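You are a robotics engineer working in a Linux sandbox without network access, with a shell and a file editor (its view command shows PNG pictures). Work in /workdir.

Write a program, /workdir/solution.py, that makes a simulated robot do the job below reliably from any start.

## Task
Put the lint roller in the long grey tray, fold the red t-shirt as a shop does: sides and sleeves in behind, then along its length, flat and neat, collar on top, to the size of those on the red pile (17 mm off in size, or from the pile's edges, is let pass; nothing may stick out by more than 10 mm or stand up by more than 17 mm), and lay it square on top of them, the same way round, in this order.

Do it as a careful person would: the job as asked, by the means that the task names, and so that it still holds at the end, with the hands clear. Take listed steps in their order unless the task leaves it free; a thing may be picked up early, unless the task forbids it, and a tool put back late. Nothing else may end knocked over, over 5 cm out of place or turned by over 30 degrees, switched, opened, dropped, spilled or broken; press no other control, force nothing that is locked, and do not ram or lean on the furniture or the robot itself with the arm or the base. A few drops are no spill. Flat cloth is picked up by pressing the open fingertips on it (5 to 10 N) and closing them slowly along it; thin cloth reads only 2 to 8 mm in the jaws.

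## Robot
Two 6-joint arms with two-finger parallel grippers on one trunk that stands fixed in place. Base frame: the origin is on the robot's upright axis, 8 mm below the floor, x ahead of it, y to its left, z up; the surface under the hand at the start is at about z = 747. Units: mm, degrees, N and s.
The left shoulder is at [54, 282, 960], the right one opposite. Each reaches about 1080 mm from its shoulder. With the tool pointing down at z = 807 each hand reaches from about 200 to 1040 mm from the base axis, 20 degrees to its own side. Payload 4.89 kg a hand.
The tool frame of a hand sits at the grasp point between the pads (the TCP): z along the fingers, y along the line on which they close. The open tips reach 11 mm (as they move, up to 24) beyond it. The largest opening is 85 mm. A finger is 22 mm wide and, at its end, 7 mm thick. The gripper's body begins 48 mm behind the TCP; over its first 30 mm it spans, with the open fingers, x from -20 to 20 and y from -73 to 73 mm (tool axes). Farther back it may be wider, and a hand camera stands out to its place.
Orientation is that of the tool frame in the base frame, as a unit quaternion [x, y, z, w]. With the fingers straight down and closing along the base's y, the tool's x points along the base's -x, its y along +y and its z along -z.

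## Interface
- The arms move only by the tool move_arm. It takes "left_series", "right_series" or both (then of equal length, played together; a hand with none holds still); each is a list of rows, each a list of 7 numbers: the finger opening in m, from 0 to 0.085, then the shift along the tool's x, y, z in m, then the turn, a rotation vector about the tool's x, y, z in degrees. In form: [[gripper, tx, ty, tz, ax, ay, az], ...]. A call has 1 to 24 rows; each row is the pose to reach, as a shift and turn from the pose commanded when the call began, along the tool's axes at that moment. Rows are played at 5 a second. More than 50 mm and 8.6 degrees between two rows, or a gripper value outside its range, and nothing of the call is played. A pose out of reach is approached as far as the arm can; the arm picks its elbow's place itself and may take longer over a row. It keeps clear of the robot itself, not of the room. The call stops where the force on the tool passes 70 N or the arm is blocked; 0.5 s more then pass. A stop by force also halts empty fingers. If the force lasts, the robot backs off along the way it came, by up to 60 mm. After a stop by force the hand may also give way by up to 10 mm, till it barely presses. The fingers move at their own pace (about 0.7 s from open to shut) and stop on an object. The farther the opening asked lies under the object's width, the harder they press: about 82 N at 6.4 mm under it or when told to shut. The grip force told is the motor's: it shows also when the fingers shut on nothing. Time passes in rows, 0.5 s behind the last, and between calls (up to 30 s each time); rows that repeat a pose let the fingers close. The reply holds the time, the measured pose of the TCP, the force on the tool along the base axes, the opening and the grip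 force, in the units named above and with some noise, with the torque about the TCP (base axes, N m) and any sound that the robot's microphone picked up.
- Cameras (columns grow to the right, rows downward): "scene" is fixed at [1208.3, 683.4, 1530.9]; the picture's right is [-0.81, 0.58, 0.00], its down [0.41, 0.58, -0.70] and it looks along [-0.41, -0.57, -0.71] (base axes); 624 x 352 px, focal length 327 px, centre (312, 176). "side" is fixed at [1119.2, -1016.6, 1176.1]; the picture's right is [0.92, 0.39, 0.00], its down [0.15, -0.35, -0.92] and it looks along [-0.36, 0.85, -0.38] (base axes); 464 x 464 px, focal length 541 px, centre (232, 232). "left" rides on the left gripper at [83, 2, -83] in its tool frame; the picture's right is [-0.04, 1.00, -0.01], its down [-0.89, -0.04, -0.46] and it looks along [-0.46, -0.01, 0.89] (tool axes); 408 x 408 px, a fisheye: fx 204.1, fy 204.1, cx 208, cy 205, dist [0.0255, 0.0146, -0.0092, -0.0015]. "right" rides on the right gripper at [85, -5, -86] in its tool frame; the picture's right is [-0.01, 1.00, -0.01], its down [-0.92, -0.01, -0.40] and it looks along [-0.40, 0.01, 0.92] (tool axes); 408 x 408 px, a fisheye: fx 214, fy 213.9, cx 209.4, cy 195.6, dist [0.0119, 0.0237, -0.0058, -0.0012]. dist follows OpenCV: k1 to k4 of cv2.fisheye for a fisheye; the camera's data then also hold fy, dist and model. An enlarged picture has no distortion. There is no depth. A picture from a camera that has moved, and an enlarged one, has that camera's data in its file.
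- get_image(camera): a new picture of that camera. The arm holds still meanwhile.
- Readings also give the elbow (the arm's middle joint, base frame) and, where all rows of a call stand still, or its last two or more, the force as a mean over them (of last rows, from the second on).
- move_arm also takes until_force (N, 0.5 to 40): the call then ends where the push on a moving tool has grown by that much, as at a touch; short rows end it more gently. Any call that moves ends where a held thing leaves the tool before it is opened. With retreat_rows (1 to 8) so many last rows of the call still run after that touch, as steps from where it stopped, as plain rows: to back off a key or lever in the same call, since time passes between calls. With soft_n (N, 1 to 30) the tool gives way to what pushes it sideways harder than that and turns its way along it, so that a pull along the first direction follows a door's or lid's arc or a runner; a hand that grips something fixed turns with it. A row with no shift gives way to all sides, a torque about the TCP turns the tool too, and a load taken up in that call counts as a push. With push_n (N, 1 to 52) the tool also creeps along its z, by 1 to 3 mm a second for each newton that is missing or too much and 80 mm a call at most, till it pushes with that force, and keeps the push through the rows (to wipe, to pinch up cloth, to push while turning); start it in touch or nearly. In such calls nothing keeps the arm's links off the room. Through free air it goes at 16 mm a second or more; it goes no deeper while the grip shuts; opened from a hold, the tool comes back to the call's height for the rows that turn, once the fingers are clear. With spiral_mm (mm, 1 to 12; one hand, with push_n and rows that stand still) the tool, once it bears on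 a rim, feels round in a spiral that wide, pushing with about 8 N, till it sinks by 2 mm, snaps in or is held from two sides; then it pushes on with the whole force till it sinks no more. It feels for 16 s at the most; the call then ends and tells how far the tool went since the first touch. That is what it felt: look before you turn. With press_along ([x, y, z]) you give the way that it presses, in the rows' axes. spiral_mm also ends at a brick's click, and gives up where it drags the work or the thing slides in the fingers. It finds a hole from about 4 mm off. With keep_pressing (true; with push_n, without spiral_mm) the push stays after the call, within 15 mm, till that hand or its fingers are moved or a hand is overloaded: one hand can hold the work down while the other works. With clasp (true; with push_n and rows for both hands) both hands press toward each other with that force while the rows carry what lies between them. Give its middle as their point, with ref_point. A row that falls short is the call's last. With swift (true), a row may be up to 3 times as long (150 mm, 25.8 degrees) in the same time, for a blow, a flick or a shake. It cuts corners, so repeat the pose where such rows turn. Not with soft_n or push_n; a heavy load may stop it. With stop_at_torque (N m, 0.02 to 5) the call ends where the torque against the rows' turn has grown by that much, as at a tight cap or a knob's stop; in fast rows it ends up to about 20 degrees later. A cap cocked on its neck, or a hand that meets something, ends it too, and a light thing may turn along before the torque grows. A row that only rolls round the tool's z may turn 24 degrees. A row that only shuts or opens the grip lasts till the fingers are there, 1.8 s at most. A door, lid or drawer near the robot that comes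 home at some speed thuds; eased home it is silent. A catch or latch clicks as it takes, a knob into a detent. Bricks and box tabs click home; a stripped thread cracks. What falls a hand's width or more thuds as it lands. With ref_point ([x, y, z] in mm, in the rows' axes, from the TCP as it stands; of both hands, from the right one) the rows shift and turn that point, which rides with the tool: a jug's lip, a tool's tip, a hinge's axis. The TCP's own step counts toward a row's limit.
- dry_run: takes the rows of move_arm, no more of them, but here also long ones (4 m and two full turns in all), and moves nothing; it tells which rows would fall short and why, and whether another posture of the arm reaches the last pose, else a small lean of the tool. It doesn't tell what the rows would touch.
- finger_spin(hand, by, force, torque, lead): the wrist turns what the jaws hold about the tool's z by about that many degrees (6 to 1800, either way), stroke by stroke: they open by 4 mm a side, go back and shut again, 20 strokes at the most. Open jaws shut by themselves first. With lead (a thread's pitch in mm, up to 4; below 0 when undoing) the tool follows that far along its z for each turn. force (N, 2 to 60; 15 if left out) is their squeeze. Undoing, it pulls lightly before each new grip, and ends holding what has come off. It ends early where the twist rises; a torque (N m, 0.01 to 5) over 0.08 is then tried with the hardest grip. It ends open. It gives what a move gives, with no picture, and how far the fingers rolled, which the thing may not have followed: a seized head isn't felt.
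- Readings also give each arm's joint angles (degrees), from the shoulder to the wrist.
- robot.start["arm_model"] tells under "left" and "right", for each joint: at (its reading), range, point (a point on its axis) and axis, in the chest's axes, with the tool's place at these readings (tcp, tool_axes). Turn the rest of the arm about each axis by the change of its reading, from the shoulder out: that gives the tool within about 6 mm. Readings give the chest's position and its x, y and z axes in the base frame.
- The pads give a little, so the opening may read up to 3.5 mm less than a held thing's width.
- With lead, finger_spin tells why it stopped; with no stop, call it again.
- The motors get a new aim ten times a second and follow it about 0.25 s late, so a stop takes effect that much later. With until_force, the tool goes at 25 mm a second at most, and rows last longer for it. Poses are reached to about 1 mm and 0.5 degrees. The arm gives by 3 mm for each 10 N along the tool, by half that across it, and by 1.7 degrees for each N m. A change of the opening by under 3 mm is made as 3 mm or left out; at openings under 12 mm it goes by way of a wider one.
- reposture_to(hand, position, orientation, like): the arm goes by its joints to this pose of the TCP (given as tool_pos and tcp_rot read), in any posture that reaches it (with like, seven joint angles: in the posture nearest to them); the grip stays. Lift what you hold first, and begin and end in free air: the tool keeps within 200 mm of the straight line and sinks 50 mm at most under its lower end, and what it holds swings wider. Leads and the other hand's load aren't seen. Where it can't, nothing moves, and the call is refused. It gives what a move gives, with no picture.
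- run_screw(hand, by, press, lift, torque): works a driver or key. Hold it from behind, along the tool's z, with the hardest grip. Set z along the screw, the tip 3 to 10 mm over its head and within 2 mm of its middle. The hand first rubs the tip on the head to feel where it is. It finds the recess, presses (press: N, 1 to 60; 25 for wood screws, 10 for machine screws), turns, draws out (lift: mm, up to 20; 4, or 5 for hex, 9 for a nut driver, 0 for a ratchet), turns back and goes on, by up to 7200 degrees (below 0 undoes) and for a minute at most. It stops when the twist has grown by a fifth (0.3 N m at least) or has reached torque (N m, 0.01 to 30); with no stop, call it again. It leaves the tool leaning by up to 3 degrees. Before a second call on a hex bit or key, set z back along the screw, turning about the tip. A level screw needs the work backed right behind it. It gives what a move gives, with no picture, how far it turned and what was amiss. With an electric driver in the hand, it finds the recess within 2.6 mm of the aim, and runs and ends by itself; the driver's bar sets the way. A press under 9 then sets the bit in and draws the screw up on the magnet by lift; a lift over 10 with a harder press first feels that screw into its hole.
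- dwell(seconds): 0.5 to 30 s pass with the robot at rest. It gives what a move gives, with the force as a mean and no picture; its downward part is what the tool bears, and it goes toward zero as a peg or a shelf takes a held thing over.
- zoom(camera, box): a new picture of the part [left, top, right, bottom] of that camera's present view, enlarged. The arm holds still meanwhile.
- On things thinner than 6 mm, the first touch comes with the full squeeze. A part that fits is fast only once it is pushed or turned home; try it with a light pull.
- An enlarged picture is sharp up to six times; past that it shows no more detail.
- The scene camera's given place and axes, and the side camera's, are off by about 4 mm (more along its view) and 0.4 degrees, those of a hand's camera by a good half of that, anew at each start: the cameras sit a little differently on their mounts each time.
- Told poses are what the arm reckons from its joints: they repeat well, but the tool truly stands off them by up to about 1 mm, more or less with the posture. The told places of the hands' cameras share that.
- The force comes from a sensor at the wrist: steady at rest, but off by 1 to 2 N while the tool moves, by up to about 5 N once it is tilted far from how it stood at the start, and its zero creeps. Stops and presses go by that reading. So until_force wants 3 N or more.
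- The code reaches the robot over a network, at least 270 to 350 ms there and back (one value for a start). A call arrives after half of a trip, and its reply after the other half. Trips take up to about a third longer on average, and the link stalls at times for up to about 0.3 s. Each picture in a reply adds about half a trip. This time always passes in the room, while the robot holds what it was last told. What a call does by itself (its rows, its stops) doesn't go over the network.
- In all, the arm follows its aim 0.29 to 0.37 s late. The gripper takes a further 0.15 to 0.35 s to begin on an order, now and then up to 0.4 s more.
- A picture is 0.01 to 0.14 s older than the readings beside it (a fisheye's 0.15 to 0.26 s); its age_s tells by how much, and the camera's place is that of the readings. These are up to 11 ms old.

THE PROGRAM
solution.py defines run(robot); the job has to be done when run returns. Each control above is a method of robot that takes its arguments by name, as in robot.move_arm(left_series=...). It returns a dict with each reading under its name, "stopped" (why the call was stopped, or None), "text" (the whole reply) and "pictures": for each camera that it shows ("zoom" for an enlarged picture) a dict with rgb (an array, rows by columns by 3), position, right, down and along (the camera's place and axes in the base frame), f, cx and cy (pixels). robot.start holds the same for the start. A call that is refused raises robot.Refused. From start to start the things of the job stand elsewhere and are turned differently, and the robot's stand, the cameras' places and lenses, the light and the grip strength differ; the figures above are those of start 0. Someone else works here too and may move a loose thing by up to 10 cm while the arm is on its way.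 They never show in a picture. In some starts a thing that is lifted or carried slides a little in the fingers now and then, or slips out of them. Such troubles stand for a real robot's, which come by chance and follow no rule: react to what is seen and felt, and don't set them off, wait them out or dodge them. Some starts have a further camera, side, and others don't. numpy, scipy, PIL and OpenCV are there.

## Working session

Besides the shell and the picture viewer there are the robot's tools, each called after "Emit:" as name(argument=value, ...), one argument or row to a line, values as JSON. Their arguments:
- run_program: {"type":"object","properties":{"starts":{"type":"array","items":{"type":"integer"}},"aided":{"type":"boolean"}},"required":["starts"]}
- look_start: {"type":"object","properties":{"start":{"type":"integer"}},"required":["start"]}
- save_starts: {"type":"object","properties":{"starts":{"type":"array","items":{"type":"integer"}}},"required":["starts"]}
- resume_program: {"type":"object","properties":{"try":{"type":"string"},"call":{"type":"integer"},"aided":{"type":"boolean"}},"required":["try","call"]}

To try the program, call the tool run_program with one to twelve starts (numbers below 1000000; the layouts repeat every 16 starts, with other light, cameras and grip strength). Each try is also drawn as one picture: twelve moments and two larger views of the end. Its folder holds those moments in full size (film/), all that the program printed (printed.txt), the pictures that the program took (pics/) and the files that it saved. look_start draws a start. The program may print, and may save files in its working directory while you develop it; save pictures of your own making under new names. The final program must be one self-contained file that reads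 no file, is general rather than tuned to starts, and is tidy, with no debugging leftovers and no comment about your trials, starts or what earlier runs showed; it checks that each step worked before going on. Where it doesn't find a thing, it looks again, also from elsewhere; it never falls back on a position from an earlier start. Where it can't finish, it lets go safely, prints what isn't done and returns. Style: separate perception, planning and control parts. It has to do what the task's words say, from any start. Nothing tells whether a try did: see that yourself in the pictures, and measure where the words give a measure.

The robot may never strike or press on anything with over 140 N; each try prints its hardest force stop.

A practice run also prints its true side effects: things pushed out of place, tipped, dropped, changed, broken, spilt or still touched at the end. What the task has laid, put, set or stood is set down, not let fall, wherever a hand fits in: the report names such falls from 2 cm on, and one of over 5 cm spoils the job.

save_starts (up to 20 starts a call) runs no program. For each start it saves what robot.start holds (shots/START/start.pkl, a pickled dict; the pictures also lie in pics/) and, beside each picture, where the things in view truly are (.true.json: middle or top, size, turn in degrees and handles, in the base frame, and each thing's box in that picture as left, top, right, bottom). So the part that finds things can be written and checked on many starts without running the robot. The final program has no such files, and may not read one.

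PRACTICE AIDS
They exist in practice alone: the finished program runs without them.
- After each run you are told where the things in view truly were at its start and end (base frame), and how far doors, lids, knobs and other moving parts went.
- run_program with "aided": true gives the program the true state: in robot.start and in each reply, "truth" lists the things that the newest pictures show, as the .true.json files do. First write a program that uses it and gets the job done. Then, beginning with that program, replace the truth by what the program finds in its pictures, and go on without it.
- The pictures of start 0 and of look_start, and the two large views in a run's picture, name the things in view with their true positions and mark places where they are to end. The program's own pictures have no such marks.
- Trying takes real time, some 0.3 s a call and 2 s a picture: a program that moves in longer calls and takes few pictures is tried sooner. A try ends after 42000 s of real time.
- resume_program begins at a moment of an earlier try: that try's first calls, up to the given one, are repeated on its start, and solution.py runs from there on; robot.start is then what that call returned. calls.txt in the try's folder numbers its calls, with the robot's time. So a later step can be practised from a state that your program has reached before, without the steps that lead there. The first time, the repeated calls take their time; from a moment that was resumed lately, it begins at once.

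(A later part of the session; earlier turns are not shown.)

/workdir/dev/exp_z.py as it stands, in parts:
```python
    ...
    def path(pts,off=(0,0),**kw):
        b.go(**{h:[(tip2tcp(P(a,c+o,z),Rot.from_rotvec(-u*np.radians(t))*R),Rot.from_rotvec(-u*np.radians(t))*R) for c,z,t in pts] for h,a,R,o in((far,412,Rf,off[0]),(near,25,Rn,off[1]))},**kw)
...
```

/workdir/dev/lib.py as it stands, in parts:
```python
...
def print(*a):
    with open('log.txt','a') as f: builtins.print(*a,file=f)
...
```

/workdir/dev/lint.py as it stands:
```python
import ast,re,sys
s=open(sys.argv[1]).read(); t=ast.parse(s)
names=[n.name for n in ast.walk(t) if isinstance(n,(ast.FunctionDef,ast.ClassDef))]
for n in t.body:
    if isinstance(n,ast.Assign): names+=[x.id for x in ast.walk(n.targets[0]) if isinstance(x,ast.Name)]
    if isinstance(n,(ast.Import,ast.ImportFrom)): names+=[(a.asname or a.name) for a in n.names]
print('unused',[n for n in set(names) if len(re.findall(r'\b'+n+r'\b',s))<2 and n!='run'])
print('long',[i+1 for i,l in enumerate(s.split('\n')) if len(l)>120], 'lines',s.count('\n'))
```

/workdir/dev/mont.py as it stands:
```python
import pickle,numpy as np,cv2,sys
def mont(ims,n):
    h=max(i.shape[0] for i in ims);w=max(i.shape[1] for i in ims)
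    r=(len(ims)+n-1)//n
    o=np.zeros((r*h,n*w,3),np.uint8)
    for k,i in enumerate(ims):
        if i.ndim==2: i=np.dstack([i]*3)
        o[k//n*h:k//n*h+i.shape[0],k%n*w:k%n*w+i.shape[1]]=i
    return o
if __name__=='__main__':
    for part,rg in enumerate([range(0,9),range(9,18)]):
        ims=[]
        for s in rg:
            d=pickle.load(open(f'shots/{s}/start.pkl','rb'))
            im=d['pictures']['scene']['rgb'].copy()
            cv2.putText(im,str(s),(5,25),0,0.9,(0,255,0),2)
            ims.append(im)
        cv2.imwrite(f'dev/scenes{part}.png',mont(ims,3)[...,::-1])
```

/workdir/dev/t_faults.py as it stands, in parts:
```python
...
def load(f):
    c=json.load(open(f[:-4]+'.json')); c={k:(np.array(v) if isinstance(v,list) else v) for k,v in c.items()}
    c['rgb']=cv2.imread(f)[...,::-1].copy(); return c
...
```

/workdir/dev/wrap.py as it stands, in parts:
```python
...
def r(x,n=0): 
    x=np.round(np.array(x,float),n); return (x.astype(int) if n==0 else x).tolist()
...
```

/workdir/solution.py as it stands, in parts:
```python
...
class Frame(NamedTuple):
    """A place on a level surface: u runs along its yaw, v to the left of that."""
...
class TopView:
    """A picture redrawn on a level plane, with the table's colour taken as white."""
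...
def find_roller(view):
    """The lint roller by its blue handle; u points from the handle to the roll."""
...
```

Emit:
run_program(
  starts=[456,457,458,459,460,461,462,463,464,465,466,467],
)

```text
start 456: the program ran to its end; ended at 233 s after 96 calls; force stops 0; side effects: none; picture: runs/035_start456/film.png
truly, at the start (base frame, mm): lint roller middle [711.0, 377.0, 765.0], turned -70.0 degrees; roller tray top [940.0, -331.0, 748.0], turned -83.0 degrees; red t-shirt middle [769.0, 39.0, 747.0], its own corners (two of the hem, then the upper outer ends) [[516.0, 171.0, 746.0], [567.0, -158.0, 747.0], [923.0, -187.0, 746.0], [865.0, 287.0, 745.0]], the middle of its top edge [958.0, 65.0, 762.0], 100% lying open; folded red t-shirt middle [685.0, -410.0, 796.0], turned -93.0 degrees; folded red t-shirt middle [684.0, -416.0, 775.0], turned -92.0 degrees; folded red t-shirt middle [690.0, -424.0, 754.0], turned -95.0 degrees
truly, at the end (base frame, mm): lint roller middle [930.0, -339.0, 769.0], turned -175.0 degrees; roller tray top [936.0, -332.0, 748.0], turned -85.0 degrees; red t-shirt middle [669.0, -406.0, 819.0], its own corners (two of the hem, then the upper outer ends) [[767.0, -394.0, 813.0], [756.0, -433.0, 814.0], [706.0, -340.0, 820.0], [711.0, -462.0, 820.0]], the middle of its top edge [785.0, -413.0, 808.0], 27% lying open; folded red t-shirt middle [680.0, -409.0, 796.0], turned -92.0 degrees; folded red t-shirt middle [679.0, -414.0, 775.0], turned -91.0 degrees; folded red t-shirt middle [685.0, -422.0, 754.0], turned -94.0 degrees
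Done: the lint roller is in the tray and the folded shirt is on the pile.

start 457: the program ran to its end; ended at 226 s after 99 calls; force stops 0; side effects: none; picture: runs/035_start457/film.png
truly, at the start (base frame, mm): lint roller middle [704.0, 385.0, 760.0], turned 137.0 degrees; roller tray top [848.0, -425.0, 742.0], turned -103.0 degrees; red t-shirt middle [766.0, -12.0, 742.0], its own corners (two of the hem, then the upper outer ends) [[719.0, 66.0, 757.0], [524.0, -167.0, 743.0], [870.0, -264.0, 741.0], [877.0, 241.0, 741.0]], the middle of its top edge [961.0, -12.0, 740.0], 94% lying open; folded red t-shirt middle [583.0, -360.0, 790.0], turned -93.0 degrees; folded red t-shirt middle [584.0, -358.0, 769.0], turned -91.0 degrees; folded red t-shirt middle [589.0, -365.0, 748.0], turned -94.0 degrees; long grey tray middle [848.0, -425.0, 751.0], turned -103.0 degrees
truly, at the end (base frame, mm): lint roller middle [845.0, -417.0, 764.0], turned -13.0 degrees; roller tray top [848.0, -425.0, 742.0], turned -103.0 degrees; red t-shirt middle [576.0, -357.0, 812.0], its own corners (two of the hem, then the upper outer ends) [[678.0, -350.0, 816.0], [670.0, -377.0, 813.0], [609.0, -288.0, 811.0], [614.0, -409.0, 810.0]], the middle of its top edge [685.0, -368.0, 812.0], 25% lying open; folded red t-shirt middle [583.0, -360.0, 790.0], turned -93.0 degrees; folded red t-shirt middle [584.0, -358.0, 769.0], turned -91.0 degrees; folded red t-shirt middle [589.0, -365.0, 748.0], turned -94.0 degrees
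Done: the lint roller is in the tray and the folded shirt is on the pile.

start 458: the program ran to its end; ended at 226 s after 98 calls; force stops 0; side effects: none; picture: runs/035_start458/film.png
truly, at the start (base frame, mm): lint roller middle [798.0, 410.0, 758.0], turned -66.0 degrees; roller tray top [866.0, -378.0, 740.0], turned -98.0 degrees; red t-shirt middle [776.0, 45.0, 739.0], its own corners (two of the hem, then the upper outer ends) [[641.0, 146.0, 754.0], [533.0, -102.0, 738.0], [874.0, -213.0, 739.0], [902.0, 290.0, 738.0]], the middle of its top edge [977.0, 33.0, 738.0], 100% lying open; folded red t-shirt middle [610.0, -330.0, 788.0], turned -92.0 degrees; folded red t-shirt middle [611.0, -327.0, 767.0], turned -91.0 degrees; folded red t-shirt middle [617.0, -335.0, 746.0], turned -94.0 degrees
truly, at the end (base frame, mm): lint roller middle [861.0, -376.0, 761.0], turned 174.0 degrees; roller tray top [866.0, -378.0, 740.0], turned -98.0 degrees; red t-shirt middle [600.0, -331.0, 812.0], its own corners (two of the hem, then the upper outer ends) [[697.0, -339.0, 804.0], [686.0, -357.0, 808.0], [634.0, -269.0, 812.0], [640.0, -377.0, 810.0]], the middle of its top edge [713.0, -333.0, 800.0], 26% lying open; folded red t-shirt middle [609.0, -331.0, 788.0], turned -92.0 degrees; folded red t-shirt middle [610.0, -327.0, 767.0], turned -91.0 degrees; folded red t-shirt middle [616.0, -335.0, 746.0], turned -94.0 degrees
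Done: the lint roller is in the tray and the folded shirt is on the pile.

start 459: the program ran to its end; ended at 243 s after 97 calls; force stops 0; side effects: none; picture: runs/035_start459/film.png
truly, at the start (base frame, mm): lint roller middle [897.0, 307.0, 763.0], turned -114.0 degrees; roller tray top [939.0, -487.0, 746.0], turned -108.0 degrees; red t-shirt middle [789.0, -55.0, 744.0], its own corners (two of the hem, then the upper outer ends) [[550.0, 101.0, 744.0], [565.0, -231.0, 744.0], [915.0, -302.0, 745.0], [892.0, 202.0, 745.0]], the middle of its top edge [992.0, -46.0, 744.0], 100% lying open; folded red t-shirt middle [659.0, -476.0, 794.0], turned -99.0 degrees; folded red t-shirt middle [658.0, -481.0, 773.0], turned -97.0 degrees; folded red t-shirt middle [663.0, -489.0, 752.0], turned -100.0 degrees; long grey tray middle [939.0, -487.0, 754.0], turned -108.0 degrees
truly, at the end (base frame, mm): lint roller middle [937.0, -493.0, 767.0], turned 162.0 degrees; roller tray top [939.0, -487.0, 746.0], turned -108.0 degrees; red t-shirt middle [647.0, -484.0, 817.0], its own corners (two of the hem, then the upper outer ends) [[726.0, -483.0, 806.0], [734.0, -515.0, 810.0], [715.0, -480.0, 818.0], [666.0, -558.0, 827.0]], the middle of its top edge [754.0, -483.0, 806.0], 27% lying open; folded red t-shirt middle [659.0, -476.0, 794.0], turned -99.0 degrees; folded red t-shirt middle [657.0, -481.0, 773.0], turned -97.0 degrees; folded red t-shirt middle [663.0, -489.0, 752.0], turned -100.0 degrees
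Stopped: the shirt lies on the pile, but it does not lie square. Not done: lay it square on the pile; take the hands clear.

start 460: the program ran to its end; ended at 233 s after 100 calls; force stops 0; side effects: none; picture: runs/035_start460/film.png
truly, at the start (base frame, mm): lint roller middle [671.0, 373.0, 765.0], turned 26.0 degrees; roller tray top [898.0, -414.0, 747.0], turned -110.0 degrees; red t-shirt middle [763.0, 28.0, 746.0], its own corners (two of the hem, then the upper outer ends) [[518.0, 169.0, 745.0], [552.0, -163.0, 745.0], [910.0, -200.0, 745.0], [860.0, 280.0, 745.0]], the middle of its top edge [952.0, 61.0, 745.0], 100% lying open; folded red t-shirt middle [648.0, -343.0, 795.0], turned -95.0 degrees; folded red t-shirt middle [646.0, -347.0, 774.0], turned -94.0 degrees; folded red t-shirt middle [652.0, -355.0, 753.0], turned -96.0 degrees
truly, at the end (base frame, mm): lint roller middle [902.0, -404.0, 768.0], turned -20.0 degrees; roller tray top [898.0, -414.0, 747.0], turned -110.0 degrees; red t-shirt middle [638.0, -341.0, 817.0], its own corners (two of the hem, then the upper outer ends) [[741.0, -337.0, 812.0], [731.0, -366.0, 813.0], [681.0, -280.0, 822.0], [692.0, -377.0, 817.0]], the middle of its top edge [746.0, -352.0, 810.0], 26% lying open; folded red t-shirt middle [642.0, -345.0, 795.0], turned -95.0 degrees; folded red t-shirt middle [641.0, -349.0, 774.0], turned -94.0 degrees; folded red t-shirt middle [646.0, -357.0, 753.0], turned -97.0 degrees
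Done: the lint roller is in the tray and the folded shirt is on the pile.

start 461: the program ran to its end; ended at 231 s after 96 calls; force stops 0; side effects: none; picture: runs/035_start461/film.png
truly, at the start (base frame, mm): lint roller middle [689.0, 454.0, 768.0], turned -66.0 degrees; roller tray top [880.0, -363.0, 751.0], turned -114.0 degrees; red t-shirt middle [765.0, 54.0, 749.0], its own corners (two of the hem, then the upper outer ends) [[520.0, 200.0, 749.0], [549.0, -132.0, 749.0], [902.0, -187.0, 750.0], [858.0, 315.0, 750.0]], the middle of its top edge [967.0, 72.0, 748.0], 100% lying open; folded red t-shirt middle [627.0, -375.0, 799.0], turned -91.0 degrees; folded red t-shirt middle [626.0, -376.0, 778.0], turned -90.0 degrees; folded red t-shirt middle [632.0, -384.0, 757.0], turned -92.0 degrees
truly, at the end (base frame, mm): lint roller middle [876.0, -365.0, 772.0], turned 156.0 degrees; roller tray top [880.0, -363.0, 751.0], turned -114.0 degrees; red t-shirt middle [620.0, -371.0, 822.0], its own corners (two of the hem, then the upper outer ends) [[711.0, -351.0, 825.0], [711.0, -367.0, 822.0], [667.0, -306.0, 818.0], [659.0, -430.0, 825.0]], the middle of its top edge [733.0, -371.0, 813.0], 26% lying open; folded red t-shirt middle [627.0, -375.0, 799.0], turned -91.0 degrees; folded red t-shirt middle [626.0, -376.0, 778.0], turned -90.0 degrees; folded red t-shirt middle [632.0, -384.0, 757.0], turned -92.0 degrees
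Done: the lint roller is in the tray and the folded shirt is on the pile.

start 462: the program ran to its end; ended at 230 s after 94 calls; force stops 0; side effects: none; picture: runs/035_start462/film.png
truly, at the start (base frame, mm): lint roller middle [796.0, 436.0, 772.0], turned -153.0 degrees; roller tray top [856.0, -381.0, 753.0], turned -86.0 degrees; red t-shirt middle [793.0, 48.0, 752.0], its own corners (two of the hem, then the upper outer ends) [[560.0, 213.0, 751.0], [562.0, -120.0, 752.0], [909.0, -203.0, 752.0], [905.0, 301.0, 752.0]], the middle of its top edge [995.0, 50.0, 751.0], 100% lying open; folded red t-shirt middle [626.0, -388.0, 801.0], turned -94.0 degrees; folded red t-shirt middle [626.0, -388.0, 780.0], turned -93.0 degrees; folded red t-shirt middle [630.0, -395.0, 759.0], turned -96.0 degrees; long grey tray middle [856.0, -381.0, 762.0], turned -86.0 degrees
truly, at the end (base frame, mm): lint roller middle [856.0, -387.0, 776.0], turned -176.0 degrees; roller tray top [856.0, -381.0, 753.0], turned -86.0 degrees; red t-shirt middle [622.0, -388.0, 823.0], its own corners (two of the hem, then the upper outer ends) [[722.0, -390.0, 823.0], [716.0, -401.0, 825.0], [675.0, -339.0, 821.0], [660.0, -455.0, 825.0]], the middle of its top edge [735.0, -393.0, 820.0], 27% lying open; folded red t-shirt middle [625.0, -388.0, 801.0], turned -94.0 degrees; folded red t-shirt middle [625.0, -387.0, 780.0], turned -93.0 degrees; folded red t-shirt middle [629.0, -395.0, 759.0], turned -96.0 degrees
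Done: the lint roller is in the tray and the folded shirt is on the pile.

start 463: the program ran to its end; ended at 231 s after 102 calls; force stops 0; side effects: none; picture: runs/035_start463/film.png
truly, at the start (base frame, mm): lint roller middle [733.0, 326.0, 769.0], turned 88.0 degrees; roller tray top [893.0, -474.0, 751.0], turned -95.0 degrees; red t-shirt middle [786.0, -39.0, 750.0], its own corners (two of the hem, then the upper outer ends) [[555.0, 125.0, 749.0], [559.0, -209.0, 749.0], [912.0, -277.0, 749.0], [906.0, 201.0, 749.0]], the middle of its top edge [979.0, -21.0, 749.0], 100% lying open; folded red t-shirt middle [617.0, -436.0, 799.0], turned -100.0 degrees; folded red t-shirt middle [615.0, -439.0, 778.0], turned -99.0 degrees; folded red t-shirt middle [620.0, -448.0, 757.0], turned -102.0 degrees
truly, at the end (base frame, mm): lint roller middle [899.0, -465.0, 773.0], turned -4.0 degrees; roller tray top [895.0, -474.0, 751.0], turned -95.0 degrees; red t-shirt middle [618.0, -436.0, 823.0], its own corners (two of the hem, then the upper outer ends) [[718.0, -439.0, 817.0], [713.0, -450.0, 819.0], [658.0, -374.0, 828.0], [677.0, -471.0, 832.0]], the middle of its top edge [720.0, -479.0, 824.0], 26% lying open; folded red t-shirt middle [617.0, -435.0, 799.0], turned -100.0 degrees; folded red t-shirt middle [615.0, -439.0, 778.0], turned -99.0 degrees; folded red t-shirt middle [620.0, -448.0, 757.0], turned -102.0 degrees
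Done: the lint roller is in the tray and the folded shirt is on the pile.

start 464: the program ran to its end; ended at 236 s after 97 calls; force stops 0; side effects: none; picture: runs/035_start464/film.png
truly, at the start (base frame, mm): lint roller middle [896.0, 390.0, 771.0], turned -151.0 degrees; roller tray top [903.0, -479.0, 751.0], turned -93.0 degrees; red t-shirt middle [781.0, -27.0, 750.0], its own corners (two of the hem, then the upper outer ends) [[545.0, 134.0, 749.0], [554.0, -199.0, 750.0], [902.0, -276.0, 750.0], [889.0, 229.0, 750.0]], the middle of its top edge [984.0, -21.0, 749.0], 100% lying open; folded red t-shirt middle [673.0, -428.0, 799.0], turned -92.0 degrees; folded red t-shirt middle [672.0, -429.0, 778.0], turned -91.0 degrees; folded red t-shirt middle [678.0, -437.0, 757.0], turned -94.0 degrees
truly, at the end (base frame, mm): lint roller middle [904.0, -482.0, 774.0], turned 177.0 degrees; roller tray top [904.0, -479.0, 751.0], turned -93.0 degrees; red t-shirt middle [665.0, -426.0, 821.0], its own corners (two of the hem, then the upper outer ends) [[765.0, -416.0, 818.0], [762.0, -433.0, 820.0], [718.0, -366.0, 823.0], [693.0, -497.0, 825.0]], the middle of its top edge [779.0, -424.0, 817.0], 26% lying open; folded red t-shirt middle [673.0, -428.0, 799.0], turned -92.0 degrees; folded red t-shirt middle [672.0, -429.0, 778.0], turned -91.0 degrees; folded red t-shirt middle [678.0, -437.0, 757.0], turned -94.0 degrees
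Done: the lint roller is in the tray and the folded shirt is on the pile.

start 465: the program ran to its end; ended at 244 s after 101 calls; force stops 0; side effects: none; picture: runs/035_start465/film.png
truly, at the start (base frame, mm): lint roller middle [579.0, 355.0, 758.0], turned -37.0 degrees; roller tray top [939.0, -402.0, 740.0], turned -91.0 degrees; red t-shirt middle [759.0, 0.0, 739.0], its own corners (two of the hem, then the upper outer ends) [[502.0, 122.0, 738.0], [561.0, -205.0, 739.0], [917.0, -228.0, 739.0], [827.0, 268.0, 739.0]], the middle of its top edge [959.0, 36.0, 738.0], 100% lying open; folded red t-shirt middle [675.0, -421.0, 788.0], turned -80.0 degrees; folded red t-shirt middle [676.0, -416.0, 767.0], turned -79.0 degrees; folded red t-shirt middle [683.0, -423.0, 746.0], turned -82.0 degrees; long grey tray middle [939.0, -402.0, 749.0], turned -91.0 degrees; child shirts carton middle [1010.0, 440.0, 831.0], turned -87.0 degrees
truly, at the end (base frame, mm): lint roller middle [929.0, -401.0, 762.0], turned 179.0 degrees; roller tray top [934.0, -402.0, 740.0], turned -92.0 degrees; red t-shirt middle [672.0, -420.0, 811.0], its own corners (two of the hem, then the upper outer ends) [[763.0, -385.0, 807.0], [765.0, -402.0, 806.0], [722.0, -383.0, 808.0], [707.0, -482.0, 814.0]], the middle of its top edge [780.0, -404.0, 800.0], 25% lying open; folded red t-shirt middle [675.0, -421.0, 788.0], turned -80.0 degrees; folded red t-shirt middle [676.0, -416.0, 767.0], turned -79.0 degrees; folded red t-shirt middle [683.0, -423.0, 746.0], turned -82.0 degrees
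Done: the lint roller is in the tray and the folded shirt is on the pile.

start 466: the program ran to its end; ended at 262 s after 115 calls; force stops 0; side effects: none; picture: runs/035_start466/film.png
truly, at the start (base frame, mm): lint roller middle [849.0, 359.0, 757.0], turned 35.0 degrees; roller tray top [836.0, -448.0, 740.0], turned -103.0 degrees; red t-shirt middle [733.0, -27.0, 738.0], its own corners (two of the hem, then the upper outer ends) [[503.0, 142.0, 738.0], [500.0, -191.0, 738.0], [845.0, -281.0, 739.0], [850.0, 224.0, 739.0]], the middle of its top edge [936.0, -29.0, 737.0], 100% lying open; folded red t-shirt middle [559.0, -439.0, 788.0], turned -92.0 degrees; folded red t-shirt middle [561.0, -436.0, 767.0], turned -91.0 degrees; folded red t-shirt middle [567.0, -444.0, 746.0], turned -93.0 degrees; child shirts carton middle [1077.0, 336.0, 837.0], turned -93.0 degrees
truly, at the end (base frame, mm): lint roller middle [834.0, -440.0, 761.0], turned -13.0 degrees; roller tray top [835.0, -448.0, 740.0], turned -103.0 degrees; red t-shirt middle [551.0, -439.0, 809.0], its own corners (two of the hem, then the upper outer ends) [[655.0, -402.0, 805.0], [643.0, -448.0, 808.0], [615.0, -412.0, 805.0], [582.0, -506.0, 811.0]], the middle of its top edge [664.0, -440.0, 800.0], 27% lying open; folded red t-shirt middle [559.0, -439.0, 788.0], turned -92.0 degrees; folded red t-shirt middle [560.0, -436.0, 767.0], turned -91.0 degrees; folded red t-shirt middle [567.0, -444.0, 746.0], turned -93.0 degrees
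Done: the lint roller is in the tray and the folded shirt is on the pile.

start 467: the program ran to its end; ended at 202 s after 84 calls; force stops 0; side effects: none; picture: runs/035_start467/film.png
truly, at the start (base frame, mm): lint roller middle [599.0, 416.0, 753.0], turned -118.0 degrees; roller tray top [866.0, -334.0, 735.0], turned -97.0 degrees; red t-shirt middle [766.0, 94.0, 734.0], its own corners (two of the hem, then the upper outer ends) [[512.0, 225.0, 733.0], [682.0, 47.0, 737.0], [907.0, -146.0, 733.0], [844.0, 354.0, 733.0]], the middle of its top edge [963.0, 115.0, 733.0], 98% lying open; folded red t-shirt middle [660.0, -309.0, 783.0], turned -82.0 degrees; folded red t-shirt middle [661.0, -304.0, 762.0], turned -80.0 degrees; folded red t-shirt middle [668.0, -311.0, 741.0], turned -83.0 degrees
truly, at the end (base frame, mm): lint roller middle [861.0, -334.0, 757.0], turned 173.0 degrees; roller tray top [866.0, -334.0, 735.0], turned -97.0 degrees; red t-shirt middle [657.0, -311.0, 807.0], its own corners (two of the hem, then the upper outer ends) [[771.0, -276.0, 813.0], [744.0, -282.0, 808.0], [698.0, -262.0, 804.0], [690.0, -375.0, 807.0]], the middle of its top edge [761.0, -277.0, 819.0], 26% lying open; folded red t-shirt middle [660.0, -309.0, 783.0], turned -82.0 degrees; folded red t-shirt middle [661.0, -304.0, 762.0], turned -80.0 degrees; folded red t-shirt middle [668.0, -311.0, 741.0], turned -83.0 degrees
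Done: the lint roller is in the tray and the folded shirt is on the pile.
```

```bash
cd /workdir && cat >> dev/ends.txt <<'E'
456 680 -409 796 -92
457 583 -360 790 -93
458 609 -331 788 -92
459 659 -476 794 -99
460 642 -345 795 -95
461 627 -375 799 -91
462 625 -388 801 -94
463 617 -435 799 -100
464 673 -428 799 -92
465 675 -421 788 -80
466 559 -439 788 -92
467 660 -309 783 -82
E
python dev/u.py 035 | sed 's/ | pile [0-9x]*//'; cp dev/a.png dev/folds_035.png; python dev/t_faults.py 035; for d in runs/035_*; do echo -n "${d: -3}: "; ls $d/pics/*.png | xargs -n1 basename | grep -v -E '^000|zoom' | sed 's/.png//; s/_left/L/; s/_right/R/; s/^0*//' | sed -n '4,13p' | tr '\n' ' '; echo; done; cmp solution.py runs/035_start456/solution.py && echo same
```

```text
456 strip L438[182,178,173,167] o3 | pk L232[172,173,176,174] o1 | end L231[168,174,179,181] o2 u[-120, 114] v[-90, 90] yaw-0.3
457 strip L434[176,171,168,166] o7 | pk L220[156,160,166,171] o4 | end L223[159,166,175,181] o4 u[-110, 114] v[-87, 94] yaw0.4
458 strip L432[172,179,176,162] o2 | pk L228[165,165,166,159] o2 | end L226[157,164,170,168] o2 u[-114, 114] v[-84, 87] yaw0.1
459 strip L439[179,178,174,168] o1 | pk L218[168,163,173,179] o4 | end L222[170,172,184,194] o7 u[-112, 111] v[-113, 80] yaw-3.1
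460 strip L435[172,168,165,161] o4 | pk L231[158,164,177,179] o7 | end L226[155,163,178,189] o9 u[-112, 116] v[-86, 103] yaw2.7
461 strip L437[173,174,171,165] o1 | pk L229[168,166,172,173] o2 | end L231[166,171,179,182] o4 u[-113, 125] v[-87, 98] yaw2.1
462 strip L439[172,172,169,167] o1 | pk L227[163,160,170,172] o3 | end L230[165,171,183,186] o4 u[-106, 125] v[-94, 91] yaw-1.4
463 strip L428[184,182,173,170] o4 | pk L219[169,165,173,180] o5 | end L222[167,166,182,184] o4 u[-101, 123] v[-94, 90] yaw0.4
464 strip L436[170,170,166,165] o2 | pk L231[167,164,172,174] o3 | end L233[164,171,181,186] o5 u[-117, 121] v[-92, 94] yaw0.3
465 strip L441[178,175,169,169] o4 | pk L228[159,160,167,166] o2 | end L225[161,165,174,176] o4 u[-110, 118] v[-85, 91] yaw-0.9
466 strip L433[173,172,166,165] o2 | pk L228[167,162,172,169] o7 | end L227[168,166,177,184] o8 u[-117, 112] v[-90, 95] yaw-0.2
467 strip L433[175,178,179,172] o1 | pk L222[174,172,177,175] o2 | end L226[172,179,182,182] o2 u[-111, 120] v[-94, 89] yaw0.8
   459 ['it does not lie square']
035 456:-2/+10/10 457:-1/+3/4 458:-7/+11/7 459:+15/+6/22 460:+6/+5/6 461:+3/+14/13 462:+4/+11/12 463:+6/+6/11 464:+4/+14/9 465:-7/+4/7 466:+4/+9/5 467:+1/+7/11
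pile max width 181.2 1.8
456: 9R 13L 16L 31L 35R 46R 54R 57R 61R 67L 
457: 9R 13L 16L 31L 34R 45R 53R 56R 60R 66R 
458: 8R 13L 16L 31L 35R 46R 54R 57R 61R 67L 
459: 8R 13L 16L 31L 35R 46R 54R 57R 61R 67R 
460: 10R 13L 17L 32L 36R 47R 55R 58R 62R 68L 
461: 8R 13L 15L 30L 34R 45R 53R 56R 60R 66L 
462: 9R 12L 15L 30L 34R 45R 54R 56R 59R 65L 
463: 9R 13L 17L 32L 36R 47R 55R 58R 62R 68R 
464: 8R 13L 16L 31L 35R 45R 54R 57R 61R 67R 
465: 10R 14L 17L 33L 37R 48R 56R 59R 63R 69L 
466: 8R 11L 15L 18L 21L 25L 39L 44R 55R 63R 
467: 9R 13L 17R 27R 37R 40R 44R 50L 69L 82R 
same
```

View /workdir/dev/folds_035.png

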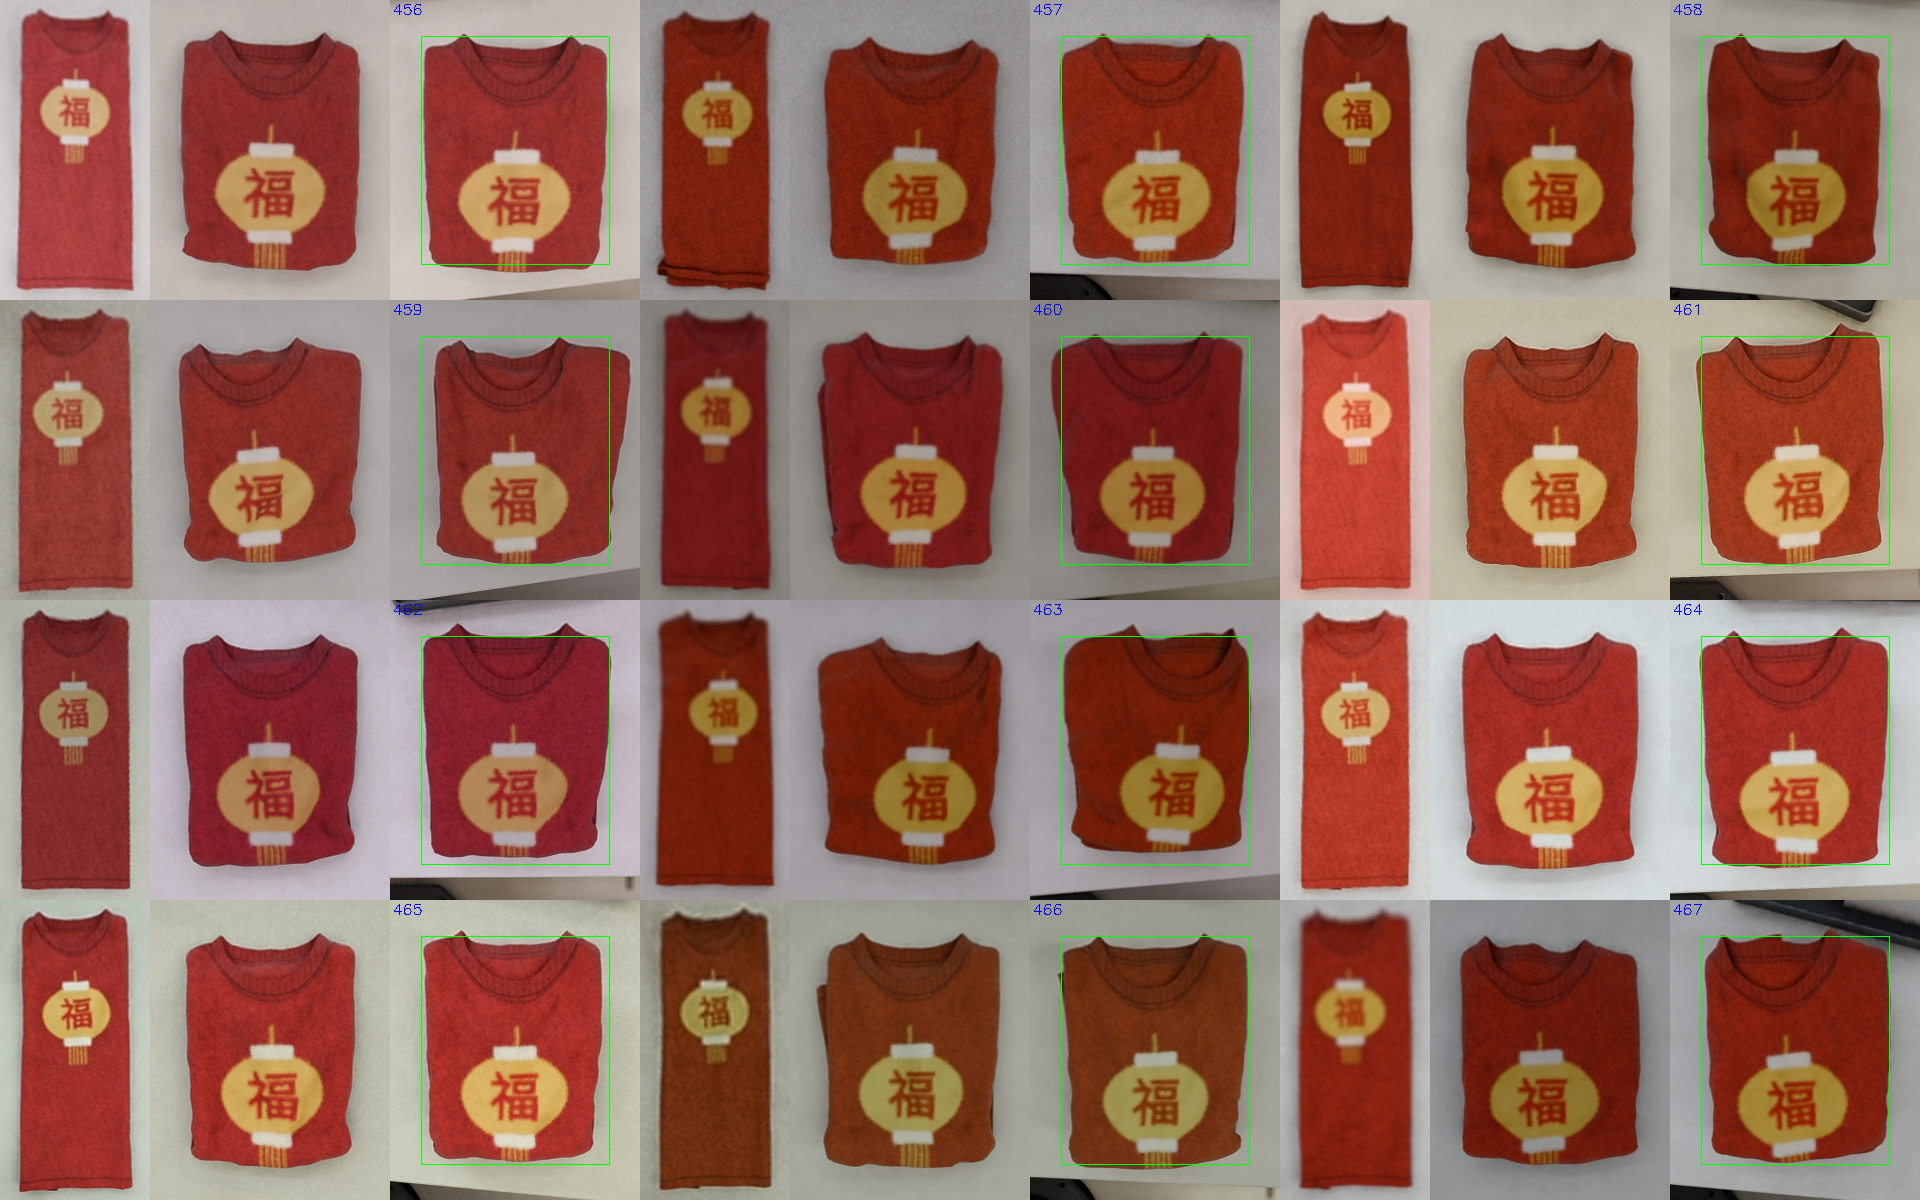

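```bash
cd /workdir; sed -n '9,26p' runs/035_start466/calls.txt | tr '\n' ';'; echo; ls runs/035_start466/pics/*.png | xargs -n1 basename | grep -v -E '^000|zoom' | sed 's/.png//; s/_left/L/; s/_right/R/' | tr '\n' ' '; echo; python - <<'E'
import sys,glob,json; sys.path.insert(0,'/workdir/dev')
from wrap import *
for f in sorted(glob.glob('runs/035_start466/pics/0[123]*_left.png')):
    c=json.load(open(f[:-4]+'.json')); c={k:(np.array(v) if isinstance(v,list) else v) for k,v in c.items()}; c['rgb']=cv2.imread(f)[...,::-1].copy()
    ro=find_roller(TopView(c,Frame(*c['position'][:2],760),260,260)); print(f[-12:],ro and r(ro.frame))
E
cmp solution.py dev/core_036.py && cmp solution.py runs/035_start467/solution.py && python dev/lint.py solution.py; grep -n -E "open\(|truth|sys\.path|pickle|imread|imwrite|TODO" solution.py; grep -c "print(" solution.py
```

```text
9 22.2 s get_image;10 22.8 s zoom;11 25.8 s move_arm;12 26.1 s get_image;13 29.3 s move_arm;14 29.8 s get_image;15 30.3 s zoom;16 32.5 s move_arm;17 33.0 s get_image;18 33.5 s zoom;19 36.5 s move_arm;20 36.9 s get_image;21 38.5 s move_arm;22 42.7 s move_arm;23 44.8 s move_arm;24 47.4 s move_arm;25 49.0 s move_arm;26 52.3 s move_arm;
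002L 003R 006R 008R 011L 015L 018L 021L 025L 039L 044R 055R 063R 065R 068L 069R 071L 072R 075L 076R 078L 079R 082R 088R 106L 118R 121R 142R 
011_left.png [852, 357, 760, 125]
015_left.png [921, 339, 760, 115]
018_left.png [920, 349, 760, 113]
021_left.png [919, 350, 760, 113]
025_left.png [923, 338, 760, 113]
039_left.png [623, 198, 760, 180]
unused []
long [] lines 1159
2
```

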